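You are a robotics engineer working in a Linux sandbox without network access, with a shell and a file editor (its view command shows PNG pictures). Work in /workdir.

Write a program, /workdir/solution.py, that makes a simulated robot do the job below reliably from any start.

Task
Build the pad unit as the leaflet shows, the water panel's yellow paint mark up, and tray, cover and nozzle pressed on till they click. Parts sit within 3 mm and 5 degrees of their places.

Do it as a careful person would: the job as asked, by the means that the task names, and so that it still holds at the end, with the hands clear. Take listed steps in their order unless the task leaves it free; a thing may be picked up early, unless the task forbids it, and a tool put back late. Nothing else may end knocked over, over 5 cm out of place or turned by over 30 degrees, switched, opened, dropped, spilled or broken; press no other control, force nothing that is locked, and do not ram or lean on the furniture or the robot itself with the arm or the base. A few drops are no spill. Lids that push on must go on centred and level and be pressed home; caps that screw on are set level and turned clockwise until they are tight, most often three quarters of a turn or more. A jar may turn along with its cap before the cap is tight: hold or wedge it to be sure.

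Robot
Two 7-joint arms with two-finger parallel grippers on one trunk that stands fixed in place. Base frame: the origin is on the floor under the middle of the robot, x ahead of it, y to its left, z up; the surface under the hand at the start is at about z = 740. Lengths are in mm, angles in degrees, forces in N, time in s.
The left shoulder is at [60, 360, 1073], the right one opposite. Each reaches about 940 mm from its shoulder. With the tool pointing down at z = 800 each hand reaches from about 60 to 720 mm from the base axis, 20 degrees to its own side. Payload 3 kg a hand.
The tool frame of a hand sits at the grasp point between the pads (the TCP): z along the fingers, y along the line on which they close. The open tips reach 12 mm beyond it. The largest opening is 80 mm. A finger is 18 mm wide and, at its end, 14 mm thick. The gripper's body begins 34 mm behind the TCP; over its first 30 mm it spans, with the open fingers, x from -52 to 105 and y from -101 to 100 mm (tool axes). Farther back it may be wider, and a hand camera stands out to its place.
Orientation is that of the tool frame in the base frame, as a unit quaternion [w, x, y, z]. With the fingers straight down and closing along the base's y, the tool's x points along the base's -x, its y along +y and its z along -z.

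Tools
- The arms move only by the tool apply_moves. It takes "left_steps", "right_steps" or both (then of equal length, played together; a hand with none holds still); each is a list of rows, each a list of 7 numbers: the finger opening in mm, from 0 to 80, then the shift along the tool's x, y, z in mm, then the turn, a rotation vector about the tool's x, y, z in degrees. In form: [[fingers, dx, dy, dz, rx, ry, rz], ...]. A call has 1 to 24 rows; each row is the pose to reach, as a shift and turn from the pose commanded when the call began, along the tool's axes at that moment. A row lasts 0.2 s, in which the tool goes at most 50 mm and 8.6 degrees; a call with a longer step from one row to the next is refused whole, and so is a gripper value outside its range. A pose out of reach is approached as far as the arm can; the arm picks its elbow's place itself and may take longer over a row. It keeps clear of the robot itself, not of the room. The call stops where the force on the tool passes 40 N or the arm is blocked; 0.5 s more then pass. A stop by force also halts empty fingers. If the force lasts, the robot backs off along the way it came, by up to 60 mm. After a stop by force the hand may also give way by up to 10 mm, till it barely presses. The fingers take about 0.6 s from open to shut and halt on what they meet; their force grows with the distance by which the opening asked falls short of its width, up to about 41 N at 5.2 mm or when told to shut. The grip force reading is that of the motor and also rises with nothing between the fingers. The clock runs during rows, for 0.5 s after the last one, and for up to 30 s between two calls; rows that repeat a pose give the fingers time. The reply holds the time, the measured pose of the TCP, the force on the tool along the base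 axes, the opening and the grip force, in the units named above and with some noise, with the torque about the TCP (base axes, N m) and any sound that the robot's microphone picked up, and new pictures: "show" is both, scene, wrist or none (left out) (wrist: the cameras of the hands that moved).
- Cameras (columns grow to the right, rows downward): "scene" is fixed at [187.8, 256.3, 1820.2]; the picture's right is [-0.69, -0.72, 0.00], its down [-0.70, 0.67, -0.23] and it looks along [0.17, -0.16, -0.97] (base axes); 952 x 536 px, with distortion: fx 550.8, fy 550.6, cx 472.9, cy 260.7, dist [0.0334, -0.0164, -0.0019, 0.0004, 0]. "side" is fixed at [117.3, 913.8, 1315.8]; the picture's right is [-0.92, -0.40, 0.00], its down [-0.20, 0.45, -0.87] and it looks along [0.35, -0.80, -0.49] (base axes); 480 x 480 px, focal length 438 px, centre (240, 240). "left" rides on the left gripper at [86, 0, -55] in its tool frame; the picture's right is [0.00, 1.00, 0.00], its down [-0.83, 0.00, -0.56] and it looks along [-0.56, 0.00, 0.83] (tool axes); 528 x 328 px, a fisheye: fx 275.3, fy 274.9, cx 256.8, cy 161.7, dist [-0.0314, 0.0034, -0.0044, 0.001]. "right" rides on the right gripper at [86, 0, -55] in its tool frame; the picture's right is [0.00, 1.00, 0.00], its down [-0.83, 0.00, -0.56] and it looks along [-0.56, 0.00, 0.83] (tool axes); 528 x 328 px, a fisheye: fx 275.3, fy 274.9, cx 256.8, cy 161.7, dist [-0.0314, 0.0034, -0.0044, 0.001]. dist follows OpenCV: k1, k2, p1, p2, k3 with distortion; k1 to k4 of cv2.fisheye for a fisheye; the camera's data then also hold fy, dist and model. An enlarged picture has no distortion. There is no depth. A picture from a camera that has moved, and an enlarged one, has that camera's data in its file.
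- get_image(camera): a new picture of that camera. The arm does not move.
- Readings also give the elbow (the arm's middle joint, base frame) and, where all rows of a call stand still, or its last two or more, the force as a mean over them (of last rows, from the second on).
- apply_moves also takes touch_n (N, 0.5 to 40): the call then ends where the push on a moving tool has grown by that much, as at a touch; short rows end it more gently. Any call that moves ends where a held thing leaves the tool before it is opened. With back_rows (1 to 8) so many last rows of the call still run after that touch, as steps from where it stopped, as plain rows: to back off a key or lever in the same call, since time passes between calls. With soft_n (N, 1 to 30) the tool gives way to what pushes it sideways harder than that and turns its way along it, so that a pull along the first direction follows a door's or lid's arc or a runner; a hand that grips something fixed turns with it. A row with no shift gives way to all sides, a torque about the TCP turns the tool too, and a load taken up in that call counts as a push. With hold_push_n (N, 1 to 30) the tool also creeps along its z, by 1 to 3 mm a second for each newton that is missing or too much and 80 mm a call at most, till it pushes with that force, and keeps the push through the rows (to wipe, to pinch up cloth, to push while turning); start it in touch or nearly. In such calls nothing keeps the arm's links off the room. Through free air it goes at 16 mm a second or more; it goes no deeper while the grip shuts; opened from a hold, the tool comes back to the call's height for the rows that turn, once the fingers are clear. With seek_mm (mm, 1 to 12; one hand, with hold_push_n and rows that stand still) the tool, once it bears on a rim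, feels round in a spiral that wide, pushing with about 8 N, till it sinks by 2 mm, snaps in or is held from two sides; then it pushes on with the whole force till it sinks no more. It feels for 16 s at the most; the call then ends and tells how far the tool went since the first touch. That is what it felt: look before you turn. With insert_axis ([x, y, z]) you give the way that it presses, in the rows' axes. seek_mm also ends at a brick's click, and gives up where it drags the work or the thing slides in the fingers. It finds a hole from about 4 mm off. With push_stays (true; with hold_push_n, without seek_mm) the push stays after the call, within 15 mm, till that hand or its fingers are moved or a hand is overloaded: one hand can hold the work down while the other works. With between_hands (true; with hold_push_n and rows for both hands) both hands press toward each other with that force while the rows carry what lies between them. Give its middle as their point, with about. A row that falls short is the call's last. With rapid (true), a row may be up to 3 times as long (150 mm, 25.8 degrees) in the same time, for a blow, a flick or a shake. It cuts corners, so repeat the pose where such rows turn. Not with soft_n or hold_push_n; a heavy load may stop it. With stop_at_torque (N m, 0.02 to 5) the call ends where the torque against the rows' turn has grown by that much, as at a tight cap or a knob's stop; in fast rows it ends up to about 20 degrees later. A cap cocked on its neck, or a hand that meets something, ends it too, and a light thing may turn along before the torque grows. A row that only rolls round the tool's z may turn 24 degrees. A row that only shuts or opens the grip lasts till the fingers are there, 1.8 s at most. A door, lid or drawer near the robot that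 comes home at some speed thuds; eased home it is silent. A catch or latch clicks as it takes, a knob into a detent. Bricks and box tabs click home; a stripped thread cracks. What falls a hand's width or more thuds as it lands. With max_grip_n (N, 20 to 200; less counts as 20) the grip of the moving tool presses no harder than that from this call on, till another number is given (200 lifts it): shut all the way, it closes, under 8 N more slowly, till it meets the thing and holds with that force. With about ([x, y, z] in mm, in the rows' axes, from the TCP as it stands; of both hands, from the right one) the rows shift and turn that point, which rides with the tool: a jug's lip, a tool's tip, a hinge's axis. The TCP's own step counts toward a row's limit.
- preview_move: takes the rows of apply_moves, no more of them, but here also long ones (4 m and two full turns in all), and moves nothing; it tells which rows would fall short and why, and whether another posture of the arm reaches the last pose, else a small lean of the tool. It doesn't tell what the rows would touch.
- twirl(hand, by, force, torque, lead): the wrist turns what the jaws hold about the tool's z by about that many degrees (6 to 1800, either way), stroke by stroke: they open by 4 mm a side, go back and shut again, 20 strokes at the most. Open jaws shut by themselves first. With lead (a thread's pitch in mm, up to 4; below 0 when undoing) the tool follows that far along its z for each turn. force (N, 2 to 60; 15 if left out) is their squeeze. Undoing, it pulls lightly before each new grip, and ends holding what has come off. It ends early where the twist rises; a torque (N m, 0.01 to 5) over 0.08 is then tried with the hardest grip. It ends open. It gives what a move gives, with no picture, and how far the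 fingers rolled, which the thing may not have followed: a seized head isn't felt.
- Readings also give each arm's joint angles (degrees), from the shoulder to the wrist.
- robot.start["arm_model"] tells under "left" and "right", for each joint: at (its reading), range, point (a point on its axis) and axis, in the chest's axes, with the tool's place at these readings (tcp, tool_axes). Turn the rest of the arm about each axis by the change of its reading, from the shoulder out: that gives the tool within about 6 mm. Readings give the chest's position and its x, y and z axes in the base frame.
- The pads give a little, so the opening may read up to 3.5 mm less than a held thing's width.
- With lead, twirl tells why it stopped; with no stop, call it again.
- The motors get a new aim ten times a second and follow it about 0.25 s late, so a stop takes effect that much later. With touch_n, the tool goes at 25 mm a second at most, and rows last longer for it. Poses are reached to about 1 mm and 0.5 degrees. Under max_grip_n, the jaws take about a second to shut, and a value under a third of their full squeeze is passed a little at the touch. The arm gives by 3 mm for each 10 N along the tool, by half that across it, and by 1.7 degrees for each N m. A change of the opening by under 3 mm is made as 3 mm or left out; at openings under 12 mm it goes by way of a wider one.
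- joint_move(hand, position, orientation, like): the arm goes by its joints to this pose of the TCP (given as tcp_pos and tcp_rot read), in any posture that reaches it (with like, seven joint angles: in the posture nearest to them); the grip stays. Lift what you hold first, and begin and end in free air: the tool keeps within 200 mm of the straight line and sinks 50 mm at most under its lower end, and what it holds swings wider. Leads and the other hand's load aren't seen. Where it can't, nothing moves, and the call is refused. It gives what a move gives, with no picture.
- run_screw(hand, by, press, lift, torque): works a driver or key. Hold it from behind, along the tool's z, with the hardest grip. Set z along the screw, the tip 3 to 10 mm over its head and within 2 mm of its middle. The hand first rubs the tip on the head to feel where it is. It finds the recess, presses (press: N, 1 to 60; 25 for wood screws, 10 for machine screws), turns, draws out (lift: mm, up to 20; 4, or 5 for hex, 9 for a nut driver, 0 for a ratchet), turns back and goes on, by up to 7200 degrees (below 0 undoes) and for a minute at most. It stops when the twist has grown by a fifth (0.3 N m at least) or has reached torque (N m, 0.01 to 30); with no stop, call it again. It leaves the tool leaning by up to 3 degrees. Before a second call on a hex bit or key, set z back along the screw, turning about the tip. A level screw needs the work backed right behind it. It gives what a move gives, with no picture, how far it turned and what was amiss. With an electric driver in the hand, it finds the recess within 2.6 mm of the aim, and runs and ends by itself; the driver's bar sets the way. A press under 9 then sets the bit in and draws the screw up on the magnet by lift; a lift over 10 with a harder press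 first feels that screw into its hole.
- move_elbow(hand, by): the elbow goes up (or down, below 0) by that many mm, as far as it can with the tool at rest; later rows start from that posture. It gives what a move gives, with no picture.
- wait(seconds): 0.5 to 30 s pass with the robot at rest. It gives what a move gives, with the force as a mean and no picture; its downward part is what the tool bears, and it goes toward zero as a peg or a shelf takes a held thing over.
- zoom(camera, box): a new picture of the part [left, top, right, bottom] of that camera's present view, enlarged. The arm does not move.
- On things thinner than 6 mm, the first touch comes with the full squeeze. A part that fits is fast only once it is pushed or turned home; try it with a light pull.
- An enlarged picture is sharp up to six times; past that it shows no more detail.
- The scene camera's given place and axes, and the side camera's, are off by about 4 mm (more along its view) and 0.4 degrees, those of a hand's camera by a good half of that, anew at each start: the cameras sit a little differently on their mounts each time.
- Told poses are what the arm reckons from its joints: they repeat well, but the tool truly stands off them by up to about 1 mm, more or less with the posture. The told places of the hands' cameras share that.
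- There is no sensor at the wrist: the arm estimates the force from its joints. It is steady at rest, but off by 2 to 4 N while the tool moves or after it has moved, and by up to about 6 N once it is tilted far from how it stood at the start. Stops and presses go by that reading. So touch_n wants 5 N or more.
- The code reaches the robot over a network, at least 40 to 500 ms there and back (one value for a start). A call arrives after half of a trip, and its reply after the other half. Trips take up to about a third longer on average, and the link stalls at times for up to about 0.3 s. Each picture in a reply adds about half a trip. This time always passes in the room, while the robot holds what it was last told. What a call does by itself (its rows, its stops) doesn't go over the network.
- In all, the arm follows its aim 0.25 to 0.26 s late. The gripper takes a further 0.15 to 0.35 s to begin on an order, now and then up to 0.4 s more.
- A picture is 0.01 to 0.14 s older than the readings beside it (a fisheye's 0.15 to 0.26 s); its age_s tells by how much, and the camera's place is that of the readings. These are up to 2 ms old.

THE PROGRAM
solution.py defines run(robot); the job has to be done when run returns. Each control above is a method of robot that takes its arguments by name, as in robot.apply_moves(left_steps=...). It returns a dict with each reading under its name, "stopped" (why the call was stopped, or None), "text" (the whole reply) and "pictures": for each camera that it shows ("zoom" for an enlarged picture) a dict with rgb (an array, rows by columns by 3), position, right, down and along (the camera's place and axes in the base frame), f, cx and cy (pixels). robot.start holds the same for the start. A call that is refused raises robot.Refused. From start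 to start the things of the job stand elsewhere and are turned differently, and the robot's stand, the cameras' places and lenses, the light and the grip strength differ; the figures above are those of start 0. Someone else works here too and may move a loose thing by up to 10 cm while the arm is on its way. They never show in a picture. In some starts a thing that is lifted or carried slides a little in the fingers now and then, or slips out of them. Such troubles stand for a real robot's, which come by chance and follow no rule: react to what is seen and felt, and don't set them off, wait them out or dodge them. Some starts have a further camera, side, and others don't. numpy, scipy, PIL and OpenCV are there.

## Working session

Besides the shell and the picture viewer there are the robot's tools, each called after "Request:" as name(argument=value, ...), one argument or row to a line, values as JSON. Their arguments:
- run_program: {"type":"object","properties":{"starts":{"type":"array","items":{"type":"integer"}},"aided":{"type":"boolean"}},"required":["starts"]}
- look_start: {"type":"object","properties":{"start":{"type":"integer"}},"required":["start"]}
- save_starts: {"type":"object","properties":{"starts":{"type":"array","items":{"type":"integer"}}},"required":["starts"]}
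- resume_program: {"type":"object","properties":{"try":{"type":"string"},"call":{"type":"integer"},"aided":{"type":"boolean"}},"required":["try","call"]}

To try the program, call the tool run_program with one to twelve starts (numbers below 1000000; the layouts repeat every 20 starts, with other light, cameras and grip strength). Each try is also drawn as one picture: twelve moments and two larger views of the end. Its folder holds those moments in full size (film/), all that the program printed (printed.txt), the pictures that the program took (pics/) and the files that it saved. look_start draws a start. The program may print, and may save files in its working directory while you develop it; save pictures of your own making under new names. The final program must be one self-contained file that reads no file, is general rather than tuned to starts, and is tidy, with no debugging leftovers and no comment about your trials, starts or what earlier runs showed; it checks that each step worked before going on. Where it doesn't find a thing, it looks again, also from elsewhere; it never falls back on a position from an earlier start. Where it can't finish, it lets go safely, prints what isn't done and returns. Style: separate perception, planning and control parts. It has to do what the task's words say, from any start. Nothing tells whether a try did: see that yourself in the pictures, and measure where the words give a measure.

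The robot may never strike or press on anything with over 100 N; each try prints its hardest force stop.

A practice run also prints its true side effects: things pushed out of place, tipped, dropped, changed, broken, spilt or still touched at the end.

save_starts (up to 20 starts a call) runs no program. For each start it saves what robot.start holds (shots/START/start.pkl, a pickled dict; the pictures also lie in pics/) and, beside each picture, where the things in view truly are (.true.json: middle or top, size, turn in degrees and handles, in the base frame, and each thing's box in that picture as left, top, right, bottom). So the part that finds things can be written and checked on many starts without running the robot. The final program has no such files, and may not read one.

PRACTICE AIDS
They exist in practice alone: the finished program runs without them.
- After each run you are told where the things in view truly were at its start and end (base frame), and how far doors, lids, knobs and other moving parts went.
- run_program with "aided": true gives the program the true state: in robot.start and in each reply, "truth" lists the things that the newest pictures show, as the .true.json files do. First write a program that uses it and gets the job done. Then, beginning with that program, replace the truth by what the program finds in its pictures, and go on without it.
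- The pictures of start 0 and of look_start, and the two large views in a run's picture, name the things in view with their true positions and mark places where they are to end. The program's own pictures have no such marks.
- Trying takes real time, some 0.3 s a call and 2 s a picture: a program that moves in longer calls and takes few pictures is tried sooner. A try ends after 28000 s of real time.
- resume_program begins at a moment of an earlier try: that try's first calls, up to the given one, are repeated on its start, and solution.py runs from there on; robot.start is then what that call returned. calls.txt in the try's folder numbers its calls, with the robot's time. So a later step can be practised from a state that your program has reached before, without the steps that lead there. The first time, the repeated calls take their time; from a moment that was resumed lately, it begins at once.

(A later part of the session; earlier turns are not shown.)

```bash
cd /workdir && cat src/38_world.py src/42_fit.py
```

```text
# ==================================================================================================
# Perception: what is believed
# ==================================================================================================

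def looseness(part):
    """The covariance of a part about its seat."""
    return flat(0.6 * np.array(part.play), 0.2 * part.play[0]) + spread(0.15, 0.06)


def adjoint(T):
    """Takes a small motion in the axes of T to the axes in which T is given."""
    R, lever = T[:3, :3], np.cross(np.eye(3), T[:3, 3])
    return np.block([[R, np.radians(1) * lever @ R], [np.zeros((3, 3)), R]])


class World:
    """The poses of parts, hands and cameras, with the covariance of all their errors together.

    A thing may ride on a carrier: a part or a camera on a hand, a hand on its told pose. What one
    picture shows of two things thus tells how they stand to each other, whatever the camera's error."""

    def __init__(self):
        self.local, self.carrier, self.slot = {}, {}, {}
        self.covariance = np.zeros((0, 0))
        self.mounted = []
        self.taken_plots = PLOTS

    def __contains__(self, key):
        return key in self.local

    def __getitem__(self, key):
        carrier = self.carrier.get(key)
        return self.local[key] if carrier is None else self[carrier] @ self.local[key]

    def copy(self):
        other = World()
        other.take_over(self)
        return other

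    def take_over(self, other):
        for name, value in vars(other).items():
            setattr(self, name, value.copy())

    def place(self, key, T, covariance, carrier=None):
        """Starts afresh with a thing; T is its pose on its carrier."""
        if key not in self.slot:
            self.slot[key] = slice(len(self.covariance), len(self.covariance) + 6)
            self.covariance = np.pad(self.covariance, (0, 6))
        own = self.slot[key]
        self.covariance[own], self.covariance[:, own] = 0, 0
        self.covariance[own, own] = covariance
        self.local[key], self.carrier[key] = T, carrier

    def forget(self, key):
        self.local.pop(key, None)
        self.carrier.pop(key, None)

    def loosen(self, keys, covariance, frame):
        """Allows for these things having moved together, by a covariance about the given frame."""
        moves = np.zeros((len(self.covariance), 6))
        for key in keys:
            moves[self.slot[key]] = adjoint(inv(self[key]) @ frame)
        self.covariance += moves @ covariance @ moves.T

    def suppose(self, part, T, covariance):
        """Starts afresh with a part at about this pose. All parts that are not held ride on the base."""
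        self.place(part, T if part is BASE else inv(self[BASE]) @ T, spread(0, 0), None if part is BASE else BASE)
        self.loosen([part], covariance, part.solids.at(T).middle)

    def fade(self, key, kept, usual, covariance):
        """Keeps only a share of what is known of a pose that otherwise scatters so about a usual one."""
        own = self.slot[key]
        self.local[key] = between(usual, self.local[key], kept)
        self.covariance[own] *= kept
        self.covariance[:, own] *= kept
        self.covariance[own, own] += (1 - kept ** 2) * covariance

    def note_mounted(self, part):
        """From now on the part rides on what bears it."""
        self.place(part, inv(self[SUPPORT[part]]) @ self.nearest_seat(part), looseness(part), SUPPORT[part])
        self.mounted.append(part)

    def unsettle(self, part):
        """Allows for the base or a mounted part having shifted within its play."""
        if part is BASE:
            self.loosen([BASE], flat(0.6, 0.2), self[BASE])
        else:
            self.fade(part, 0.8, inv(self[SUPPORT[part]]) @ self.nearest_seat(part), looseness(part))

    def carry(self, key, carrier):
        """Hands a thing over to another carrier, where it is."""
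        T, own, moves = self[key], self.slot[key], np.eye(len(self.covariance))
        for holder, sign in ((self.carrier[key], 1), (carrier, -1)):
            moves[own, self.slot[holder]] += sign * adjoint(inv(T) @ self[holder])
        self.covariance = moves @ self.covariance @ moves.T
        self.local[key], self.carrier[key] = inv(self[carrier]) @ T, carrier

    def move(self, key, motion):
        """Moves a thing in its own axes, and leaves it as well known as it was."""
        own, moves = self.slot[key], np.eye(len(self.covariance))
        moves[own, own] = adjoint(inv(motion))
        self.covariance = moves @ self.covariance @ moves.T
        self.local[key] = self.local[key] @ motion

    def correct(self, change):
        for key, own in self.slot.items():
            if key in self:
                self.local[key] = self.local[key] @ from_twist(change[own])

    def slopes(self, key, points, ways):
        """How far points of a thing move along the given ways with each of the errors."""
        slopes = np.zeros((len(points), len(self.covariance)))
        while key in self.slot:
            T = self[key]
            levers = np.radians(np.cross(points - T[:3, 3], ways))
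            slopes[:, self.slot[key]] = np.c_[ways @ T[:3, :3], levers @ T[:3, :3]]
            key = self.carrier[key]
        return slopes

    def offset_slopes(self, key, other, points):
        """The slopes of where these points of one thing are relative to another, along x, y and z."""
        points, ways = np.repeat(points, 3, 0), np.tile(np.eye(3), (len(points), 1))
        return self.slopes(key, points, ways) - self.slopes(other, points, ways)

    def doubt(self, key, other, points):
        """The largest standard deviations along x, y and z of these points, relative to another thing."""
        slopes = self.offset_slopes(key, other, points)
        return np.sqrt((slopes @ self.covariance * slopes).sum(1)).reshape(-1, 3).max(0)

    @property
    def parts(self):
        return [part for part in (BASE, *ORDER) if part in self]

    @property
    def board(self):
        return self[BASE] @ inv(BASE_ON_BOARD)

    @property
    def rack(self):
        """The pose of a panel that stands in the board's rack."""
        return self.board @ RACK @ PANEL.rests[0]

    def off_board(self, points):
        """How far points lie beyond the board's edges, seen from above."""
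        return np.linalg.norm((np.abs(apply(inv(self.board), points)[..., :2]) - BOARD_SIZE).clip(0), axis=-1)

    def seat(self, part):
        """Where the part belongs, as the part that bears it stands now."""
        return self[SUPPORT[part]] @ inv(SUPPORT[part].seat) @ part.seat

    def nearest_seat(self, part):
        return nearest_turn(part, self.seat(part), self[part])

    def miss(self, part):
        """How far to the side a part's middle is from where it belongs."""
        middle = part.solids.middle[:3, 3]
        return np.linalg.norm((apply(self[part], middle) - apply(self.nearest_seat(part), middle))[:2])

    def feet_offsets(self, part):
        """How far a part's feet are from where they belong, in the seat's axes."""
        return apply(inv(self.nearest_seat(part)) @ self[part], part.feet) - part.feet

    def over_seat(self, part):
        """Tells whether a part is in the unit or above it, roughly in line with its seat."""
        return part in self and np.abs(self.feet_offsets(part)[:, :2]).max() < 45

    def solids(self, without=()):
        things = (part.solids.at(self[part]) for part in self.parts if part not in without)
        return sum(things, BOARD_FIXTURES.at(self.board))


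# ==================================================================================================
# Perception: fitting outlines to pictures
# ==================================================================================================

PEAKS = 5             # how many edges are kept along each search line
REACH = 32            # steps to each side along a search line
LEAST_SUPPORT = 0.42  # the share of a part's edges that must be found to follow it,
FAIR_SUPPORT = 0.55   # to know it anew,
GOOD_SUPPORT = 0.62   # to try no other match nearby,
SURE_SUPPORT = 0.7    # and to look for it nowhere else


class Picture:
    """An enlarged, hence undistorted, picture, and the robot's body as it stood in it."""

    def __init__(self, data, camera, screens):
        self.rgb, self.camera, self.screens = data["rgb"], camera, screens
        self.f, self.centre = data["f"], np.array([data["cx"], data["cy"]])
        self.size = np.array(self.rgb.shape[1::-1])
        self.levels = self.rgb.astype(np.float32) + 16

    def project(self, view, points):
        local = (points - view[:3, 3]) @ view[:3, :3]
        return local[..., :2] / np.maximum(local[..., 2:], 1e-3) * self.f + self.centre

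    def shows(self, pixels, margin=0):
        return ((pixels >= margin) & (pixels <= self.size - 1 - margin)).all(-1)

    def light(self, blur):
        """The picture in proportion to the light, so that blurring leaves its edges in place."""
        return cv2.GaussianBlur(self.levels ** 2, (0, 0), blur)

    def tints(self, blur):
        """How light, how warm and how green each pixel is."""
        red, green, blue = np.moveaxis(cv2.GaussianBlur(np.log(self.levels), (0, 0), blur), -1, 0)
        return np.stack([(red + green + blue) / 3, red - blue, green - (red + blue) / 2], -1)

    def roughness(self, scale):
        """How much fine pattern there is about each pixel, at `scale` pixels to the millimetre."""
        grey = cv2.GaussianBlur(np.log(self.levels).mean(2), (0, 0), max(0.7, 0.25 * scale))
        slope = np.hypot(*np.gradient(grey)) * max(1.0, 0.35 * scale)
        return cv2.GaussianBlur(np.clip(slope / 0.045 - 0.25, 0, 1), (0, 0), max(1.2, 1.1 * scale))[..., None]


def model_error(outline):
    """How closely the true edges keep to an outline."""
    return 1.2 if outline.ragged else 0.25


def trust(outline):
    """How much an edge counts. Where a ragged one seems to lie depends on the view and the background."""
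    return 0.4 if outline.ragged else 1.0


def look_up(image, pixels):
    grid = pixels.reshape(len(pixels), -1, 2).astype(np.float32)
    values = cv2.remap(image, grid, None, cv2.INTER_LINEAR, borderMode=cv2.BORDER_REPLICATE)
    return values.reshape(*pixels.shape[:-1], -1)


def visible_pieces(world, part, eye, screens):
    """The pieces of a part's outline that can be seen from the eye, the edge that each is on, and
    the side (1 or -1) on which the part lies where a piece is on its silhouette."""
    outline, T = part.outline, world[part]
    pieces, edge = outline.pieces(apply(inv(T), eye))
    pieces, body = apply(T, pieces), outline.body.at(T)
    middle = pieces[:, PIECE_POINTS // 2]
    aside = unit(np.cross(middle - eye, pieces[:, -1] - pieces[:, 0]))
    covered = [body.hide(eye, 2 * (middle + way * aside) - eye, 0).astype(int) for way in (1.2, -1.2)]
    side = covered[0] - covered[1]
    others = sum((other.outline.body.at(world[other]) for other in world.parts if other is not part), body + screens)
    if BASE in world:
        others += BOARD_FIXTURES.at(world.board)
    seen = np.flatnonzero(side) if outline.ragged else np.arange(len(side))
    hidden = others.hide(eye, pieces[seen][:, [0, PIECE_POINTS // 2, -1]].reshape(-1, 3)).reshape(-1, 3)
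    seen = seen[~hidden.any(1)]
    return pieces[seen], edge[seen], side[seen]


@dataclass
class Readings:
    """For each piece of outline: what edges lie across it, and how it would move with each error."""

    slopes: np.ndarray       # pixels across the piece for each error of the world
    peaks: np.ndarray        # where the edges lie, in pixels from the piece
    strengths: np.ndarray
    clutter: np.ndarray      # how much edge strength there is to a pixel of search line
    width: np.ndarray        # how closely the true edge is expected
    chance: np.ndarray       # that it shows at all
    weight: np.ndarray       # less than 1, since the pieces of one edge share their errors
    owner: np.ndarray
    ways: np.ndarray         # the direction in the room that lies across the piece

    @staticmethod
    def joined(several):
        return Readings(*(np.concatenate(columns) for columns in zip(*(vars(one).values() for one in several))))

    def odds(self, moved, width, rows=slice(None)):
        """For pieces moved so far, how well each edge explains them, against none doing so."""
        off = (self.peaks[rows] - moved[..., None]) / width[..., None]
        scale = self.chance[rows] / (1 - self.chance[rows]) / (2.5 * width * self.clutter[rows])
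        return self.strengths[rows] * scale[..., None] * np.exp(-0.5 * off ** 2)


def read_edges(world, picture, part, covariance):
    """Searches across each visible piece of the part's outline, as far as the covariance asks."""
    view, outline = world[picture.camera], part.outline
    pieces, edge, side = visible_pieces(world, part, view[:3, 3], picture.screens)
    pixels = picture.project(view, pieces)
    usable = picture.shows(pixels, 3).all(1) & (np.linalg.norm(pixels[:, -1] - pixels[:, 0], axis=1) > 3)
    pieces, pixels, edge, side = (values[usable] for values in (pieces, pixels, edge, side))
    length = np.linalg.norm(pixels[:, -1] - pixels[:, 0], axis=1)
    normals = unit(np.gradient(pixels, axis=1))[..., ::-1] * [-1, 1]
    middle, normal = pixels[:, PIECE_POINTS // 2], normals[:, PIECE_POINTS // 2]
    offsets = middle[None] - middle[:, None]
    crowded = ((np.abs(normal @ normal.T) > 0.97) & (np.abs((offsets * normal[:, None]).sum(2)) < 2.5)
               & (np.linalg.norm(offsets, axis=2) < 0.7 * length[:, None] + 2.5) & (edge != edge[:, None])).any(1)
    keep = (side != 0) | ~crowded
    if keep.sum() < 3:
        return None
    points, pixels, normals, normal, edge, side, length = (
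        values[keep] for values in (pieces[:, PIECE_POINTS // 2], pixels, normals, normal, edge, side, length))

    local = apply(inv(view), points)
    scale = picture.f / local[:, 2]
    ways = np.c_[normal, -(normal * local[:, :2]).sum(1) / local[:, 2]] * scale[:, None] @ view[:3, :3].T
    slopes = world.slopes(part, points, ways) - world.slopes(picture.camera, points, ways)
    reach = 3 * np.sqrt((slopes @ covariance * slopes).sum(1)) + 5
    step = max(1.0, np.percentile(reach, 80) / REACH, np.median(scale) * (0.5 if outline.ragged else 0.15))

    lines = pixels[:, None] + step * np.arange(-REACH - 1, REACH + 2)[:, None, None] * normals[:, None]
    if outline.ragged:
        profile = look_up(picture.roughness(np.median(scale)), lines).mean(2)
        rise = np.maximum((profile[:, 2:, 0] - profile[:, :-2, 0]) * side[:, None], 0)
        response = contrast = rise / step * max(1.2, 1.1 * np.median(scale)) * 0.3
    else:
        profile = look_up(picture.light(0.55 * step), lines).mean(2)
        change = (profile[:, 2:] - profile[:, :-2]) / 2
        response = np.sqrt((change ** 2).mean(2))
        response *= np.where(change.mean(2) * (side * outline.tone)[:, None] < 0, 0.3, 1)
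        contrast = response / profile[:, 1:-1].mean(2) / 2
    before, here, after = response[:, :-2], response[:, 1:-1], response[:, 2:]
    floor = np.maximum(0.008, 2.5 * np.percentile(contrast, 25, axis=1, keepdims=True))
    strength = np.where(contrast > floor, contrast / (contrast + 0.05), 0)[:, 1:-1] * (here > before) * (here >= after)
    place = step * (np.arange(1 - REACH, REACH) + 0.5 * (before - after) / np.minimum(before - 2 * here + after, -1e-9))
    near = np.abs(np.arange(1 - REACH, REACH) * step) < np.maximum(reach, 10 * step)[:, None]
    best = np.argsort(-strength * near, axis=1)[:, :PEAKS]
    clutter = ((strength * near).sum(1) + 0.6) / near.sum(1) / step
    width = np.hypot(0.45 * step, scale * model_error(outline))
    weight = trust(outline) * np.bincount(edge)[edge] ** -0.5 * np.minimum(length / 12, 1) * np.where(side != 0, 1, 0.5)
    return Readings(slopes, np.take_along_axis(np.where(strength > 0, place, 0), best, 1),
                    np.take_along_axis(strength * near, best, 1), clutter, width, np.where(side != 0, 0.85, 0.55),
                    weight, np.full(len(edge), part), unit(ways))


def sample_matches(readings, covariance, count=400):
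    """Likely errors, found by matching piece after piece in many ways at once (a particle filter)."""
    errors, covariance, weights = np.zeros((count, len(covariance))), covariance.copy(), np.ones(count)
    random = np.random.default_rng(0)
    promise = readings.strengths.max(1) * readings.chance / readings.clutter * readings.weight ** 0.5
    for row in np.argsort(-promise * random.uniform(0.3, 1, len(promise)))[:150]:
        gain = covariance @ readings.slopes[row]
        variance = gain @ readings.slopes[row] + (1.5 * readings.width[row]) ** 2
        moved = errors @ readings.slopes[row]
        odds = np.c_[readings.odds(moved, np.sqrt(variance), row), np.ones(count)].cumsum(1)
        choice = (odds < random.uniform(0, odds[:, -1])[:, None]).sum(1)
        surprise = np.where(choice < PEAKS, readings.peaks[row, choice % PEAKS] - moved,
                            random.normal(0, np.sqrt(variance), count))
        errors += np.outer(surprise, gain / variance)
        covariance -= np.outer(gain, gain / variance)
        weights *= odds[:, -1] ** 0.5
        weights /= weights.sum()
        if (weights ** 2).sum() > 2.5 / count:
            errors, weights = errors[random.choice(count, count, p=weights)], np.ones(count)
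    return errors[random.choice(count, 6, p=weights / weights.sum())]


def polish(readings, covariance, so_far, error):
    """The nearest best error by reweighted least squares, its covariance, and the evidence for it: the
    logarithm of how much likelier the readings are with the outlines there than with nothing there.

    The readings were taken with the error `so_far` already allowed for."""
    slopes = readings.slopes
    for blur in (1.6, 1.3, 1, 1, 1, 1):
        odds = readings.odds(slopes @ (error - so_far), blur * readings.width)
        total = odds.sum(1)
        target = (odds * readings.peaks).sum(1) / np.maximum(total, 1e-12) + slopes @ so_far
        weighted = slopes.T * (total / (1 + total) * readings.weight / readings.width ** 2)
        shrink = np.linalg.inv(np.eye(len(covariance)) + covariance @ weighted @ slopes)
        error = shrink @ covariance @ weighted @ target
    surprise = error @ weighted @ (target - slopes @ error)
    evidence = (readings.weight @ np.log((1 + total) * (1 - readings.chance))
                + (np.linalg.slogdet(shrink)[1] - surprise) / 2)
    return error, shrink @ covariance, evidence, total


def share_found(readings, found, part):
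    """The share of a part's edges that were found. The direction that is worst borne out counts for
    half, since a part that has slid along its length still matches on its long sides."""
    own = readings.owner == part
    weight, ways = (readings.weight * readings.chance)[own], readings.ways[own]
    overall = weight @ found[own] / (weight.sum() + 0.5)
    directional = np.linalg.solve(ways.T * weight @ ways + np.eye(3) / 2,
                                  ways.T * weight * found[own] @ ways + overall * np.eye(3) / 2)
    return (overall + np.linalg.eigvals(directional).real.min()) / 2


@dataclass
class Fit:
    world: World          # as it is in the light of some pictures
    support: dict         # for each part, the share of its edges that were found
    evidence: float
    error: np.ndarray     # by which the world was corrected
    reach: np.ndarray     # the covariance within which a better fit may still lie


def improve(world, pictures, parts, last, search=True):
    """The distinct fits that are found from an earlier one on, the best first."""
    found = [read_edges(last.world, picture, part, last.reach) for picture in pictures for part in parts]
    if not any(found):
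        return [last]
    readings, fits = Readings.joined(filter(None, found)), []
    starts = [last.error, *(last.error + sample_matches(readings, last.reach) if search else ())]
    optima = [polish(readings, world.covariance, last.error, start) for start in starts]
    for error, left, evidence, odds in sorted(optima, key=lambda optimum: -optimum[2]):
        if all(np.abs(readings.slopes @ (error - other.error) / readings.width).max() > 5 for other in fits):
            trial = world.copy()
            trial.correct(error)
            trial.covariance = (left + left.T) / 2
            support = {part: share_found(readings, odds / (1 + odds), part) for part in parts}
            fits.append(Fit(trial, support, evidence, error, 4 * left + 0.03 * last.reach))
    return fits


def fit(world, pictures, parts):
    """Fits the outlines of these parts to the pictures. If the first part fits poorly, other ways are tried."""
    start = Fit(world.copy(), dict.fromkeys(parts, 0.0), 0.0, np.zeros(len(world.covariance)), world.covariance)
    fits = []
    for rough in improve(world, pictures, parts, start)[:3]:
        better = improve(world, pictures, parts, rough)[0]
        fits.append(improve(world, pictures, parts, better, search=False)[0])
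        if all(fits[-1].support[part] >= GOOD_SUPPORT for part in parts[:1]):
            break
    return max(fits, key=lambda one: one.evidence)


def explain(world, pictures, parts):
    """A fit of those of the parts that show in the pictures."""
    result = fit(world, pictures, parts)
    if any(0 < share < LEAST_SUPPORT for share in result.support.values()):
        rest = explain(world, pictures, [part for part in parts if result.support[part] >= LEAST_SUPPORT])
        DEV['rejected'] = result  #D
        return replace(rest, support={**dict.fromkeys(parts, 0.0), **rest.support})
    return result


def follow(world, pictures, part, others, motion, frame, least):
    """Fits a part that may have moved by a covariance about a frame, taking it to have moved no more than
    the pictures call for. Gives None if it does not show in them."""
    results = []
    for scale, doubt, needed in ((0.02, 0, least), (1, 3, least), (8, 6, least + 0.13)):
        trial = world.copy()
        trial.loosen([part], scale * motion, frame)
        result = explain(trial, pictures, [part, *others])
        result.evidence -= doubt
        DEV['follow'] = DEV.get('follow', []) * (doubt > 0) + [result]  #D
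        if result.support[part] >= needed:
            results.append(result)
    return max(results, key=lambda result: result.evidence, default=None)


def panel_end(world, picture, end):
    """The middle of one end of the panel's top, as x and y in the axes of its seat. Seen from straight
    above, the end stands out light against the frame's dark leg."""
    x, y = np.meshgrid(np.arange(-25, 25.1, 0.25), np.arange(111, 138, 0.25))
    points = apply(world.seat(PANEL), np.dstack([x, end * y, np.full(x.shape, -PANEL.foot[2])]))
    grey = look_up(picture.tints(0.7), picture.project(world[picture.camera], points))[..., 0]
    dark, light = np.median(grey[y > 134]), np.percentile(grey[y < 120], 85)
    strips = np.pad(np.uint8(grey > dark + 0.55 * (light - dark)), 20)
    filled = cv2.morphologyEx(strips, cv2.MORPH_CLOSE, np.ones((17, 17), np.uint8))[20:-20, 20:-20]
    return np.array([np.average(x, weights=filled * (y < 122) + 1e-9),
                     end * (y.min() + np.ptp(y) * filled[np.abs(x) < 15].mean())])


def nut_roll(world, picture):
    """By how many degrees the nozzle has rolled about its own axis, as the edges of its six-sided nut show."""
    view, T = world[picture.camera], world[NOZZLE]
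    eye = apply(inv(T), view[:3, 3])
    scale = picture.f / np.linalg.norm(eye)
    slope = np.dstack(np.gradient(picture.tints(0.25 * scale)[..., 0])[::-1]) * scale
    nudges = scale * np.array(list(itertools.product(np.linspace(-1, 1, 9), repeat=2)))

    def sharpness(roll):
        flats = [[11.5 * direction(angle + side) + z * Z for side, z in ((-30, 0), (30, 0), (30, 12), (-30, 12))]
                 for angle in range(roll, roll + 360, 60) if direction(angle) @ eye > 0.15 * np.linalg.norm(eye[:2])]
        corners = picture.project(view, apply(T, flats))
        first, last = corners.reshape(-1, 2), np.roll(corners, 1, 1).reshape(-1, 2)
        across = (last - first)[:, ::-1] * [-1, 1]
        points = np.linspace(first, last, 12)[1:-1] + nudges[:, None, None]
        contrast = np.abs((look_up(slope, points) * unit(across)).sum(-1).mean(1))
        return np.average(contrast / (contrast + 1.5), 1, np.linalg.norm(across, axis=1)).max()
    return max(range(-30, 30), key=sharpness)


def foresee(world, view, screens, parts):
    """The world with the covariance that it would have after a picture of these parts from this pose."""
    trial, eye = world.copy(), view[:3, 3]
    trial.place("trial camera", view, spread(1, 0.2))
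    known = np.zeros_like(trial.covariance)
    for part in parts:
        pieces, edge, side = visible_pieces(world, part, eye, screens)
        points = pieces[:, PIECE_POINTS // 2]
        rays, local = points - eye, apply(inv(view), points)
        ways = np.cross(unit(rays), pieces[:, -1] - pieces[:, 0])
        distance = np.linalg.norm(rays, axis=1)
        weight = (trust(part.outline) * np.bincount(edge)[edge] ** -0.5 * np.where(side != 0, 0.8, 0.2)
                  * np.minimum(np.linalg.norm(ways, axis=1) * 50 / distance, 1)
                  * (np.abs(local[:, :2]) < [1.1, 0.6] * local[:, 2:]).all(1))
        slopes = trial.slopes(part, points, unit(ways)) - trial.slopes("trial camera", points, unit(ways))
        known += slopes.T * weight / (model_error(part.outline) ** 2 + (distance / 1000) ** 2) @ slopes
    trial.covariance = np.linalg.solve(np.eye(len(known)) + trial.covariance @ known, trial.covariance)
    return trial
```

```bash
cd /workdir && cat dev/rp.py; cat build.sh; cat dev/ed.py; sed -n 1,200p src/50_planning.py
```

```text
# replay tools
exec(open('/workdir/dev/pl.py').read())
def key(k): return PARTS.get(k,k)
def load_world(d):
    W=World(); W.local={key(k):v for k,v in d['local'].items() if k!='pads'}; W.carrier={key(k):key(v) for k,v in d['carrier'].items()}; W.slot={key(k):v for k,v in d['slot'].items()}
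    W.covariance=d['covariance'].astype(float); W.mounted=[PARTS[p] for p in d['mounted']]; return W
_D={}
def run_data(run):
    if run not in _D: _D[run]=pickle.load(open(f'runs/{run}/dev.pkl','rb'))
    return _D[run]
_P={}
def _pics(run):
    if run not in _P:
        calls=[int(l.split()[0]) for l in open(f'runs/{run}/calls.txt') if l.split()[-1]=='zoom']
        files=sorted(glob.glob(f'runs/{run}/pics/*_zoom.png'),key=lambda f:int(os.path.basename(f).split('_')[0]))
        if len(calls)!=len(files):
            calls=calls[-len(files):]; first=run_data(run)['fits'][0]['pics'][0][0]; calls=[c-calls[0]+first for c in calls]
        _P[run]={n-int(os.environ.get('OFF',0)):f[:-4] for n,f in zip(calls,files)}
    return _P[run]
def load_pic(run,n,cam,poses,half):
    f=_pics(run)[n]; c=json.load(open(f+'.json')); c['rgb']=cv2.imread(f+'.png')[...,::-1].copy()
    p=Picture(c,cam,Solids(poses.astype(float),half)); p.n=n; p.told=cam_pose(c); return p
def load_fit(run,i):
    F=run_data(run)['fits'][i]
    return load_world(F['prior']),load_world(F['post']),[load_pic(run,*p) for p in F['pics']],[PARTS[p] for p in F['parts']]
#!/bin/bash
# build.sh stub|dev|final
cd /workdir
case $1 in
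 stub) cat src/[0-3]* dev/stub_eyes.py src/50* src/60* src/70* dev/devtail.py > solution.py;;
 dev) cat src/*.py dev/devtail.py > solution.py;;
 final) cat src/*.py | grep -v '#D$' > solution.py;;
esac
python -m py_compile solution.py && wc -l solution.py
def edit(p,*pairs):
    p='/workdir/'+p; s=open(p).read()
    for a,b in pairs:
        assert s.count(a)==1,(p,a,s.count(a))
        s=s.replace(a,b)
    open(p,'w').write(s)
# ==================================================================================================
# Planning
# ==================================================================================================

LEAST_GAP = 2.0
ROOMY = 30.0          # a gap that counts as plenty
TRAVEL_GAP = 22.0     # the gap kept on the way
BACK_OFF = 80.0       # how far from a grasp the hand stops to look
HOVER = 35.0          # how far above the unit a part is lined up
HAND_OVER = 112.0     # how far above its seat the panel changes hands
SET_DOWN = 60.0       # from how far above the board a part is set down
LAG = 15.0            # how far a part may stay behind the fingertips that slide it
SHORTLIST = 40        # how many candidates are worked out in full


@dataclass
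class Plan:
    hand: object
    grasp: Grasp
    cost: float
    pick: np.ndarray             # the posture before the grasp
    target: np.ndarray = None    # where the part is to go
    place: np.ndarray = None     # the posture above that place


def cheapest(plans):
    return min((plan for plan in plans if np.isfinite(plan.cost)), key=lambda plan: plan.cost, default=None)


def threading(part, grasp):
    """Poses about the unit's mouth by which a part that is held at one end goes in: first the free end,
    drawn back from its wall, then, with that end against its wall, the held one. Each sways as it does."""
    end = np.sign(grasp.tool[1, 3])
    foot = shift(0, end * part.foot[1], part.foot[2])
    stations = np.array([(5, 5, 0), (3, 5, -4), (-10, 5, -4), (-11, 3, part.play[1]), (-14, -10, part.play[1]),
                         (-15, -15, 0)])     # the heights of the free and the held end, and how far out the free one is
    steps = []
    for first, last, count, sway in zip(stations, stations[1:], (4, 24, 5, 24, 4), (0, 3, 0, 1.8, 0)):
        for n in range(1, count + 1):
            free, held, outward = first + (last - first) * n / count
            tilt = turn(X, end * np.degrees((held - free) / (2 * part.foot[1])))
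            steps.append(shift(sway * np.sin(np.pi * n / 4), -end * outward, held) @ foot @ tilt @ inv(foot))
    return steps


def righting(part, T):
    """Ways to set the fingertips beside the rim of a part that lies on its side, the shifts by which
    they then tip it over its lower edge, and where it then stands."""
    side = np.sign(T[2, 0])
    rim, edge = np.multiply(part.rim, (side, 1, 1)), np.multiply(part.foot, (-side, 0, 1))
    beside = shift(9 * side, 0, -FINGER_TIP)
    grasps = [Grasp(pose(rim) @ axes(-side * X, Y) @ turn(Y, tilt) @ beside @ turn(Z, flip), 0, 44)
              for tilt in (-15, 0, 15) for flip in (0, 180)]
    lever, axis = T[:3, :3] @ (rim - edge), np.cross(T[:3, 2], Z)
    upright = pose(apply(T, edge), (turn(axis, angle_between(T[:3, 2], Z)) @ T)[:3, :3]) @ pose(-edge)
    return grasps, [pose(apply(turn(axis, angle), lever) - lever) for angle in range(2, 60, 2)], upright


def perches(part, T):
    """Ways to hold the fingertips just above the middle of a long part, however it lies."""
    solids = part.solids.at(T)
    above = pose((*solids.middle[:2, 3], solids.corners[:, 2].max())) @ axes(-Z, T[:3, 1])
    return [Grasp(inv(T) @ above @ turn(Y, tilt) @ shift(z=-FINGER_TIP - 4) @ turn(Z, flip), 0, 44, abs(tilt) / 15)
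            for tilt in (0, -12, 12, -22, 22) for flip in (0, 180)]


class Planner:
    """Finds grasps, viewpoints and routes that keep the arms clear of everything."""

    def __init__(self, world, hands):
        self.world, self.hands = world, hands
        self.tried = []          # tool poses of grasps, so that one that fails is not chosen again and again

    def obstacles(self, hand, without=(), other_arm=True):
        solids = ROBOT_STAND
        if BASE in self.world:
            solids += self.world.solids((*without, hand.load))
            solids += sum(self.world.taken_plots, KEEP_OUT).at(self.world.board)
            if PANEL not in self.world:
                solids += PANEL.solids.at(self.world.rack)
        else:
            solids += box((250, 1200), 1200, (0, BOARD_TOP + 258))
        return solids + self.other(hand).solids() if other_arm else solids

    def other(self, hand):
        return next(other for other in self.hands if other is not hand)

    @staticmethod
    def link_clearance(arm, q, obstacles):
        """The least gap of the links from the elbow on, at each posture."""
        balls = arm.balls(q)[:, 3:].reshape(-1, 3)
        return (obstacles.distances(balls).min(0).reshape(len(q), -1) - arm.RADII[3:]).min(1)

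    def clearance(self, arm, q, moving, obstacles):
        return np.minimum(obstacles.clearance(moving, arm.forward(q)[0], ROOMY), self.link_clearance(arm, q, obstacles))

    @staticmethod
    def postures(arm, tools):
        """The easiest posture for each tool pose, and its margin."""
        seeds = [arm.middle + [0, 0, 0, 0, roll, 0, 0] for roll in (-60, 60)]
        q, margin = arm.solve(np.repeat(tools, 2, 0), np.tile(seeds, (len(tools), 1)), 30, easy=True)
        best = 2 * np.arange(len(tools)) + (arm.strain(q) + 25 / margin.clip(0.1, 35)).reshape(-1, 2).argmin(1)
        return q[best], margin[best]

    def strokes(self, arm, starts, ends, openings, obstacles):
        """The cost of each straight move of the tool, and the posture to begin it in."""
        starts, ends = np.array(starts), np.array(ends)
        stations = np.array([starts + (ends - starts) * share for share in (0, 0.5, 0.8, 1)])
        room, cost, first = np.full(len(ends), ROOMY), np.full(len(ends), np.inf), np.zeros((len(ends), 7))
        for T, opening in itertools.product(stations[::-1], np.unique(openings)):
            same = (openings == opening) & (room > LEAST_GAP)
            room[same] = np.minimum(room[same], obstacles.clearance(closing_solids(opening), T[same], ROOMY))

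        def weigh(which, start):
            q, margin, gap = start, np.inf, room[which]
            for T in stations:
                q, reached = arm.solve(T[which], q, 5)
                margin, gap = np.minimum(margin, reached), np.minimum(gap, self.link_clearance(arm, q, obstacles))
            total = 20 / gap.clip(0.1) + 25 / margin.clip(0.1, 35) + arm.strain(q) / 2
            better = (gap > LEAST_GAP) & (margin > 5) & (total < cost[which])
            cost[which[better]], first[which[better]] = total[better], start[better]
            return (margin > -90) & ((gap < room[which] - 3) | (margin < 20))

        free = np.flatnonzero(room > LEAST_GAP)
        if len(free):
            q = self.postures(arm, starts[free])[0]
            cramped = weigh(free, q)
            for angle in (-30, -15, 15, 30) if cramped.any() else ():
                weigh(free[cramped], arm.solve(starts[free[cramped]], arm.swivelled(q[cramped], angle))[0])
        return cost, first

    def grasp_costs(self, hand, grasps, places, obstacles, lift=None):
        """The cost and the first posture for each grasp (rows) at each of the part's places (columns).

        The hand comes along its fingers to take the part, or from `lift` mm above to leave it."""
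        stances = [grasp.stance(lift is None) for grasp in grasps]
        ends = (np.array(places) @ np.array([tool for tool, _ in stances])[:, None]).reshape(-1, 4, 4)
        starts = ends @ shift(z=-BACK_OFF) if lift is None else shift(z=lift) @ ends
        openings = np.repeat([opening for _, opening in stances], len(places))
        cost, q = self.strokes(hand.arm, starts, ends, openings, obstacles)
        for tool in self.tried:
            cost += 1.5 * (np.abs((ends - tool)[:, :3] @ np.diag([25, 25, 25, 1])).max((1, 2)) < 7)
        return cost.reshape(len(grasps), -1), q.reshape(len(grasps), -1, 7)

    def equal_turns(self, part):
        """The turns that make no difference to the part as it stands."""
        upright = angle_between(self.world[part][:3, 2], Z) < 10
        return [turn(Z, angle) for angle in (part.turns if upright else (0,))]

    def seats(self, part):
        """Where the hand that picks a part up may bring it, and from how far above it comes there."""
        stop = HAND_OVER if part.second_grasps else 0
        seat = shift(z=stop) @ self.world.seat(part)
        return [seat @ turn(Z, angle) for angle in part.turns], part.depth - stop + HOVER

    def transfer(self, part, grasps, hands, targets, lift):
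        """The best way to take the part from where it is to one of the targets."""
        plans, here, turns = [], self.world[part], self.equal_turns(part)
        for hand in hands if len(targets) else ():
            obstacles = self.obstacles(hand, [part], other_arm=False)
            pick, before = self.grasp_costs(hand, grasps, [here @ same for same in turns], obstacles)
            pick += [[grasp.cost + max(0, -hand.side * grasp.tool[1, 3]) / 80] for grasp in grasps]
            best = np.transpose(np.unravel_index(pick.argsort(None)[:SHORTLIST], pick.shape))
            best = [(i, j) for i, j in best if np.isfinite(pick[i, j])]
            if best:
                turned = [replace(grasps[i], tool=turns[j] @ grasps[i].tool) for i, j in best]
                place, above = self.grasp_costs(hand, turned, targets, obstacles, lift)
                for (i, j), grasp, costs, postures in zip(best, turned, place, above):
                    costs = pick[i, j] + costs + np.abs(postures - before[i, j]).max(1) / 150
                    k = costs.argmin()
                    plans.append(Plan(hand, grasp, costs[k], before[i, j], targets[k], postures[k]))
                    plans[-1].parts = (grasp.cost, pick[i, j] - grasp.cost, costs[k] - pick[i, j])  #D
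        return cheapest(plans)

    def reach(self, part, place, grasps, hands, onward=None):
        """The best way to put a hand to a part at a place, and then, if so asked, to shift it onward.

        The other arm is taken to make way, unless it holds the part."""
        plans = []
        tools, openings = place @ np.array([grasp.tool for grasp in grasps]), [grasp.opening for grasp in grasps]
        for hand in hands:
            cost, q = self.grasp_costs(hand, grasps, [place], self.obstacles(hand, [part], self.other(hand).load))
            if onward is not None:
                obstacles = self.obstacles(hand, [part], other_arm=False)
                cost[:, 0] += self.strokes(hand.arm, tools, onward @ tools, openings, obstacles)[0]
            plans += [Plan(hand, grasp, cost[i, 0] + grasp.cost, q[i, 0]) for i, grasp in enumerate(grasps)]
        return cheapest(plans)

    def has_room(self, part, place, gap):
        """Tells whether a part would lie safely on the board at a place, with this gap about it."""
        middle = apply(inv(self.world.board) @ place, part.solids.middle[:3, 3])
        room = self.world.solids([part]).clearance(part.solids, place[None], ROOMY)[0]
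        return room > gap and (np.abs(middle[:2]) < BOARD_SIZE - ROOMY).all()

    def handling(self, part, place):
        """The best way to put a hand to a part that lies so: to lift it, or if it lies on its side, to tip it."""
        if abs(place[2, 2]) > 0.9:
            return self.reach(part, place, part.grasps if place[2, 2] > 0 else part.under_grasps, self.hands)
        grasps, arc, upright = righting(part, place)
        return self.reach(part, place, grasps, self.hands, arc[-1]) if self.has_room(part, upright, LEAST_GAP) else None
```

```bash
cd /workdir && sed -n 200,330p src/50_planning.py; cat dev/pl.py | head -40; grep -n "def flat\|def spread" -A8 src/10_geometry.py; grep -n "def cover_outline" -A14 src/29_shapes.py; grep -n "def grip" -A32 src/60_control.py
```

```text
        return self.reach(part, place, grasps, self.hands, arc[-1]) if self.has_room(part, upright, LEAST_GAP) else None

    def slide(self, part):
        """The best way to set the fingertips on a part and slide it to where it can be handled. The plan's
        target is that shift."""
        here, others, options = self.world[part], self.world.solids([part]), []
        for heading, length in itertools.product(range(0, 360, 10), (10, 20, 30, 45, 60, 90, 130, 190, 250)):
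            path = np.array([pose(direction(heading) * way) for way in np.linspace(0, length + LAG, 13)])
            gaps = others.clearance(part.solids, path @ here, 2 * LEAST_GAP)
            if gaps.min() > gaps[0] - 1 and self.has_room(part, path[-1] @ here, 3 * LEAST_GAP):
                if onward := self.handling(part, pose(direction(heading) * length) @ here):
                    options.append((onward.cost + length / 100, path[-1]))
        for _, move in sorted(options, key=lambda option: option[0]):
            if plan := self.reach(part, here, perches(part, here), self.hands, shift(z=-30) @ move):
                return replace(plan, target=move)
        return None

    def meeting(self, hand):
        """Where a hand best holds out its load, low over the board, for the other to take it from the
        opposite side; with the posture for that."""
        part, helper = hand.load, self.other(hand)
        spots = [apply(self.world.board, (x, 0, z)) * (1, 0, 1) + y * Y
                 for x in (-150, -100, -50) for y in (-150, 0, 150) for z in (150, 220, 300, 480)]
        places = np.array([pose(spot) @ turn(Z, yaw) @ axes(helper.side * Y, Z) @ turn(Z, roll)
                           for spot in spots for yaw in (-35, 0, 35) for roll in range(0, 360, 45)])
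        obstacles = self.obstacles(hand, [part], other_arm=False)
        places = places[obstacles.clearance(part.solids, places, 2 * ROOMY) > ROOMY]
        (cost,), (postures,) = self.grasp_costs(hand, [hand.grasp], places, obstacles)
        cost += places[:, 2, 3] / 100
        best = cost.argsort()[:3 * SHORTLIST]
        cost = cost[best] + self.grasp_costs(helper, part.grasps[::3], places[best], obstacles)[0].min(0)
        log('meeting', np.round(np.sort(cost)[:5], 1), np.round(places[best[cost.argmin()]], 1).tolist())  #D
        if not np.isfinite(cost.min()):
            raise Trouble(f"the {part.name} cannot be handed over")
        return places[best[cost.argmin()]], postures[best[cost.argmin()]]

    def free_places(self, part):
        """Places on the board with room about them, from which the part is easily mounted."""
        here, (targets, lift) = self.world[part], self.seats(part)
        heading = np.degrees(np.arctan2(-here[0, 1], here[1, 1]))
        places = np.array([shift(*apply(self.world.board, (x, y, 0))) @ turn(Z, heading + angle) @ part.rests[0]
                           for x in range(-120, 121, 40) for y in range(-360, 361, 40) for angle in range(0, 360, 45)])
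        rim = box((170, 400), 600, (0, 99)).mirrored(X) + box(400, (420, 600), (0, 99)).mirrored(Y)
        on_board = rim.at(self.world.board).clearance(part.solids, places, 20) > 10
        room = self.world.solids([part]).clearance(part.solids, places, 90) * on_board
        way = np.linalg.norm(places[:, :3, 3] - here[:3, 3], axis=1)
        places = [places[i] for i in np.argsort(way / 10 - room)[:2 * SHORTLIST] if room[i] > 15]
        if len(self.equal_turns(part)) > 8:
            return places
        cost = np.full(len(places), np.inf)
        for hand in self.hands if places else ():
            obstacles = self.obstacles(hand, [part], other_arm=False)
            mounting = self.grasp_costs(hand, part.grasps, targets, obstacles, lift)[0].min(1, keepdims=True)
            mounting += [[grasp.cost] for grasp in part.grasps]
            cost = np.minimum(cost, (self.grasp_costs(hand, part.grasps, places, obstacles)[0] + mounting).min(0))
        return [place for place, own in zip(places, cost) if own < cost.min() + 2]

    def viewpoints(self, hand, target, distances, elevations, judge, keep_clear=Solids()):
        """Postures from which the hand's camera looks at the target, the best first.

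        `judge` gives the cost of a view by the camera's pose."""
        ways = [direction(heading, elevation) for heading in range(0, 360, 20) for elevation in elevations]
        mounts = [turn(Z, roll) @ turn(X, -8) @ inv(CAMERA_MOUNT) for roll in (0, 90, 180, 270)]
        tools = np.array([pose(target + way * distance) @ axes(-way, Z) @ mount
                          for way in ways for distance in distances for mount in mounts])
        obstacles, moving = self.obstacles(hand) + keep_clear, hand.tool_solids()
        cost, q = np.full(len(tools), np.inf), np.zeros((len(tools), 7))
        free = np.flatnonzero(obstacles.clearance(moving, tools, ROOMY) > TRAVEL_GAP + 5)
        if len(free):
            q[free], margin = self.postures(hand.arm, tools[free])
            good = (margin > 8) & (self.link_clearance(hand.arm, q[free], obstacles) > TRAVEL_GAP + 5)
            cost[free] = np.where(good, 25 / margin.clip(1, 35) + hand.arm.strain(q[free]), np.inf)
        easier = 4 * np.arange(len(cost) // 4) + cost.reshape(-1, 4).argmin(1)
        easier = easier[np.isfinite(cost[easier])]
        cost = cost[easier] + [judge(tool @ CAMERA_MOUNT) for tool in tools[easier]]
        log('views', hand.name, len(easier), [(np.round((tools[easier[i]] @ CAMERA_MOUNT)[:3, 3] - target).astype(int).tolist(), round(float(judge(tools[easier[i]] @ CAMERA_MOUNT)), 1), round(float(cost[i]), 1)) for i in cost.argsort()[:3]])  #D
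        return q[easier[cost.argsort()]]

    def way_out(self, hand):
        """Where a short straight move takes the hand to be clear of things; None if it is clear."""
        obstacles, moving, here = self.obstacles(hand), hand.tool_solids(), hand.pose
        if self.clearance(hand.arm, hand.joints[None], moving, obstacles)[0] > TRAVEL_GAP:
            return None
        back = -here[:3, 2]
        ways = unit([back, Z, back + Z, back - X, Z - X, Z + X, back + hand.side * Y])
        tools = np.array([shift(*way * length) @ here for way in ways for length in np.linspace(5, BACK_OFF, 8)])
        q, margin = hand.arm.solve(tools, hand.joints)
        gaps = np.reshape([obstacles.clearance(moving, tools, ROOMY),
                           self.link_clearance(hand.arm, q, obstacles).clip(max=ROOMY)], (2, len(ways), -1))
        merit = (gaps.mean(2) + 10 * gaps.min(2).clip(max=LEAST_GAP)).sum(0) + 100 * (margin[7::8] > 0)
        merit[0] += 8
        return tools[8 * merit.argmax() + 7]

    def route(self, hand, goal, shunned=()):
        """Postures from the present one to the goal, with free straight lines between them that pass
        none of the shunned postures."""
        arm, obstacles, moving = hand.arm, self.obstacles(hand), hand.tool_solids()
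        nodes = np.array([hand.joints, goal])
        ends = arm.forward(nodes)[0][:, :3, 3]
        at_ends = self.clearance(arm, nodes, moving, obstacles)

        def free(a, b):
            q = np.linspace(a, b, int(np.abs(a - b).max() / 2) + 3)
            if any(np.abs(q - posture).max(1).min() < 8 for posture in shunned):
                return False
            away = np.linalg.norm(arm.forward(q)[0][:, None, :3, 3] - ends, axis=2)
            needed = np.minimum(TRAVEL_GAP, (at_ends - 1 - 0.2 * np.abs(at_ends) + 0.1 * away).min(1))
            return (self.clearance(arm, q, moving, obstacles) >= needed).all()

        if free(*nodes):
            return nodes
        sideways = (*itertools.product((0, -90, -180), (0, 140)), (60, 0), (0, -70))
        offsets = [shift(x, y * hand.side, z) for x, y in sideways for z in (0, 60, 140, 240, 340)]
        seeds = np.linspace(*nodes, 5)
        detours = np.array([offset @ T for T in arm.forward(seeds)[0] for offset in offsets])
        q, margin = arm.solve(detours, np.repeat(seeds, len(offsets), 0), 20)
        nodes = np.r_[nodes, q[(margin > 5) & (self.clearance(arm, q, moving, obstacles) > TRAVEL_GAP)]]
        tips = arm.forward(nodes)[0][:, :3, 3]
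        length = np.linalg.norm(tips[:, None] - tips, axis=2) + 2 * np.abs(nodes[:, None] - nodes).max(2) + 40
        queue, done = [(0.0, 0.0, [0])], set()
        for _ in range(2000):
            while queue and queue[0][2][-1] in done:
                heapq.heappop(queue)
            if not queue:
                break
            _, cost, path = heapq.heappop(queue)
            last = path[-1]
            if len(path) > 1 and not free(nodes[path[-2]], nodes[last]):
                continue
            if last == 1:
                return nodes[path]
# perception lab
import sys,glob,pickle,json,os,time
os.chdir('/workdir')
DEV={}
def log(*a): print(*a)
for f in sorted(glob.glob('src/*.py')):
    if os.path.basename(f)<'45': exec(compile(open(f).read(),f,'exec'))
np.set_printoptions(suppress=True,precision=2,linewidth=200)
PARTS={p.name:p for p in (BASE,*ORDER)}
NAMES={'drain strainer':STRAINER,'short pad frame':FRAME,'small water panel':PANEL,'black water tray':TRAY,'splash cover':COVER,'feed nozzle':NOZZLE,'drain base':BASE}
def truth_pose(part,t):
    x,y,z=t['centre']; R=turn(Z,t['yaw']+90)
    if part is BASE: return shift(x,y,752)@R
    if part is STRAINER: return shift(x,y,752)
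    if part is PANEL: return shift(x,y,752)@part.rests[0]
    off=0
    return shift(x,y,752)@R@shift(off)@part.rests[0]
def start_truth(n):
    T={}
    for f in glob.glob(f'/workdir/shots/{n%20}/pics/*.true.json'):
        for t in json.load(open(f))['things']:
            if t['name'] in NAMES: T[NAMES[t['name']]]=truth_pose(NAMES[t['name']],t)
    return T
def cam_pose(c): return pose(c['position'],np.column_stack([c['right'],c['down'],c['along']]))
def grown(S,by): return Solids(S.poses,S.half+by)
def old_shots():
    "close-ups of start 7 with nothing moved"
    out=[]
    for f in sorted(glob.glob('runs/00[345]_start7/pics/*_zoom.png')):
        c=json.load(open(f[:-4]+'.json')); c['rgb']=cv2.imread(f)[...,::-1].copy(); C=cam_pose(c)
        scr=grown(gripper_solids(80),2).at(C@inv(CAMERA_MOUNT)) if C[2,3]<1300 else box(1,1,1)
        out.append(dict(name=f[5:8]+'/'+os.path.basename(f)[:3],pic=c,screens=scr,poses=start_truth(7),held=None,tag='',cam='hand' if C[2,3]<1300 else 'scene'))
    return out
def run_shots(run):
    D=pickle.load(open(f'runs/{run}/dev.pkl','rb')); arms={h:Arm(D['start'],h) for h in('left','right')}; out=[]
    for i,s in enumerate(D['shots']):
        scr=box(1,1,1); held=None
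        for h,(T,q,w,load) in s['hands'].items():
            scr=scr+grown(gripper_solids(w),2).at(T)
            if h!=s['cam']: scr=scr+Solids([pose(m) for m in arms[h].balls(q[None])[0]],np.outer(Arm.RADII,[.9]*3))
75:def spread(mm, degrees):
76-    """The covariance of a pose; each of the two is one number or three, in the pose's own axes."""
77-    return np.diag(np.r_[np.broadcast_to(mm, 3), np.broadcast_to(degrees, 3)].astype(float) ** 2)
78-
79-
80:def flat(mm, degrees):
81-    """The covariance of a thing that may have slid on what it stands on."""
82-    return spread(np.r_[np.broadcast_to(mm, 2), 0], (0, 0, degrees))
83-
84-
85-class Solids:
86-    """A set of boxes, each given by the pose of its middle and half its three lengths."""
87-
88-    def __init__(self, poses=(), half=()):
88:def cover_outline():
89-    body = box(23, 126.6, (-20, -16.9)) + box((18, 20), 110, (-27, -20)).mirrored(X) + cylinder(13.7, (-17, -2.6))
90-    plate = (mirrored([bar([(22.95, -122, -16.9), (22.95, -122, -19.4), (15, -122, -18.2)], 244 * Y)], X)
91-             + mirrored([bar([(-18, 126.6, -16.9), (-18, 126.6, -19.4), (-18, 118, -18.2)], 36 * X)], Y))
92-    rings = [circle(13.75, -1), circle(7.3, -0.6), circle(5.75, -2, count=8), circle(14.1, -16.9)]
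93-    return Outline(body, rings, plate + [barrel(13.95, -16.5, -1.5, 13.75)], colour((0.3, 9), (-0.7, -0.25)), tone=1)
94-
95-
96-def nozzle_outline():
97-    body = cylinder(5.5, (-16, 0)) + cylinder(10.8, (0, 12)) + cylinder(8.5, (12, 26)) + cylinder(7.3, (26, 30))
98-    rings = [circle(radius, z, count=6) for radius, z in ((4.3, -15.9), (10.3, 0), (10.5, 12), (8.2, 25.8), (7.15, 30))]
99-    nut = bar([11.5 * direction(angle) + 0.8 * Z for angle in range(30, 360, 60)], 10.4 * Z)
100-    return Outline(body, rings, [barrel(5.4, -14.5, -0.5), nut, barrel(8.4, 12.5, 25.5), barrel(7.3, 26.5, 29.5)],
101-                   colour(warm=(0.1, 9), green=(0.075, 9)), token=([straight((0, 0, 18), (0, 0, 31))[0]], WARM),
102-                   reversal=shift(z=14) @ turn(X, 180))
184:    def grip(self, part, grasp):
185-        """Closes on a part, gently at first, and checks by the width that it is between the pads."""
186-        openings = [*np.arange(self.width - 4, max(grasp.width + 2, 12), -4.0), 0, 0, 0]
187-        self.opening = 0
188-        self._rows(openings, [self.command] * len(openings))
189-        log('grip', self.name, part.name, self.width, self._reading('grasp_force'), self._reading('wrist_force'))  #D
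190-        if not (grasp.width - 4 if grasp.exact else 1) < self.width < grasp.width + 3:
191-            width = self.width
192-            self.set_fingers(grasp.opening)
193-            raise Trouble(f"the fingers closed to {width:.0f} mm on the {part.name}")
194-        self.load, self.grasp, self.grip_width = part, grasp, self.width
195-        self.world.place(part, inv(grasp.tool), spread(0, 0), self.tool)
196-        self.world.loosen([part], grasp.error, self.pose)
197-
198-    def release(self):
199-        if self.world.carrier[self.load] == self.tool:
200-            self.world.carry(self.load, BASE)
201-        self.load = None
202-        self.set_fingers(self.grasp.opening)
203-
204-
```

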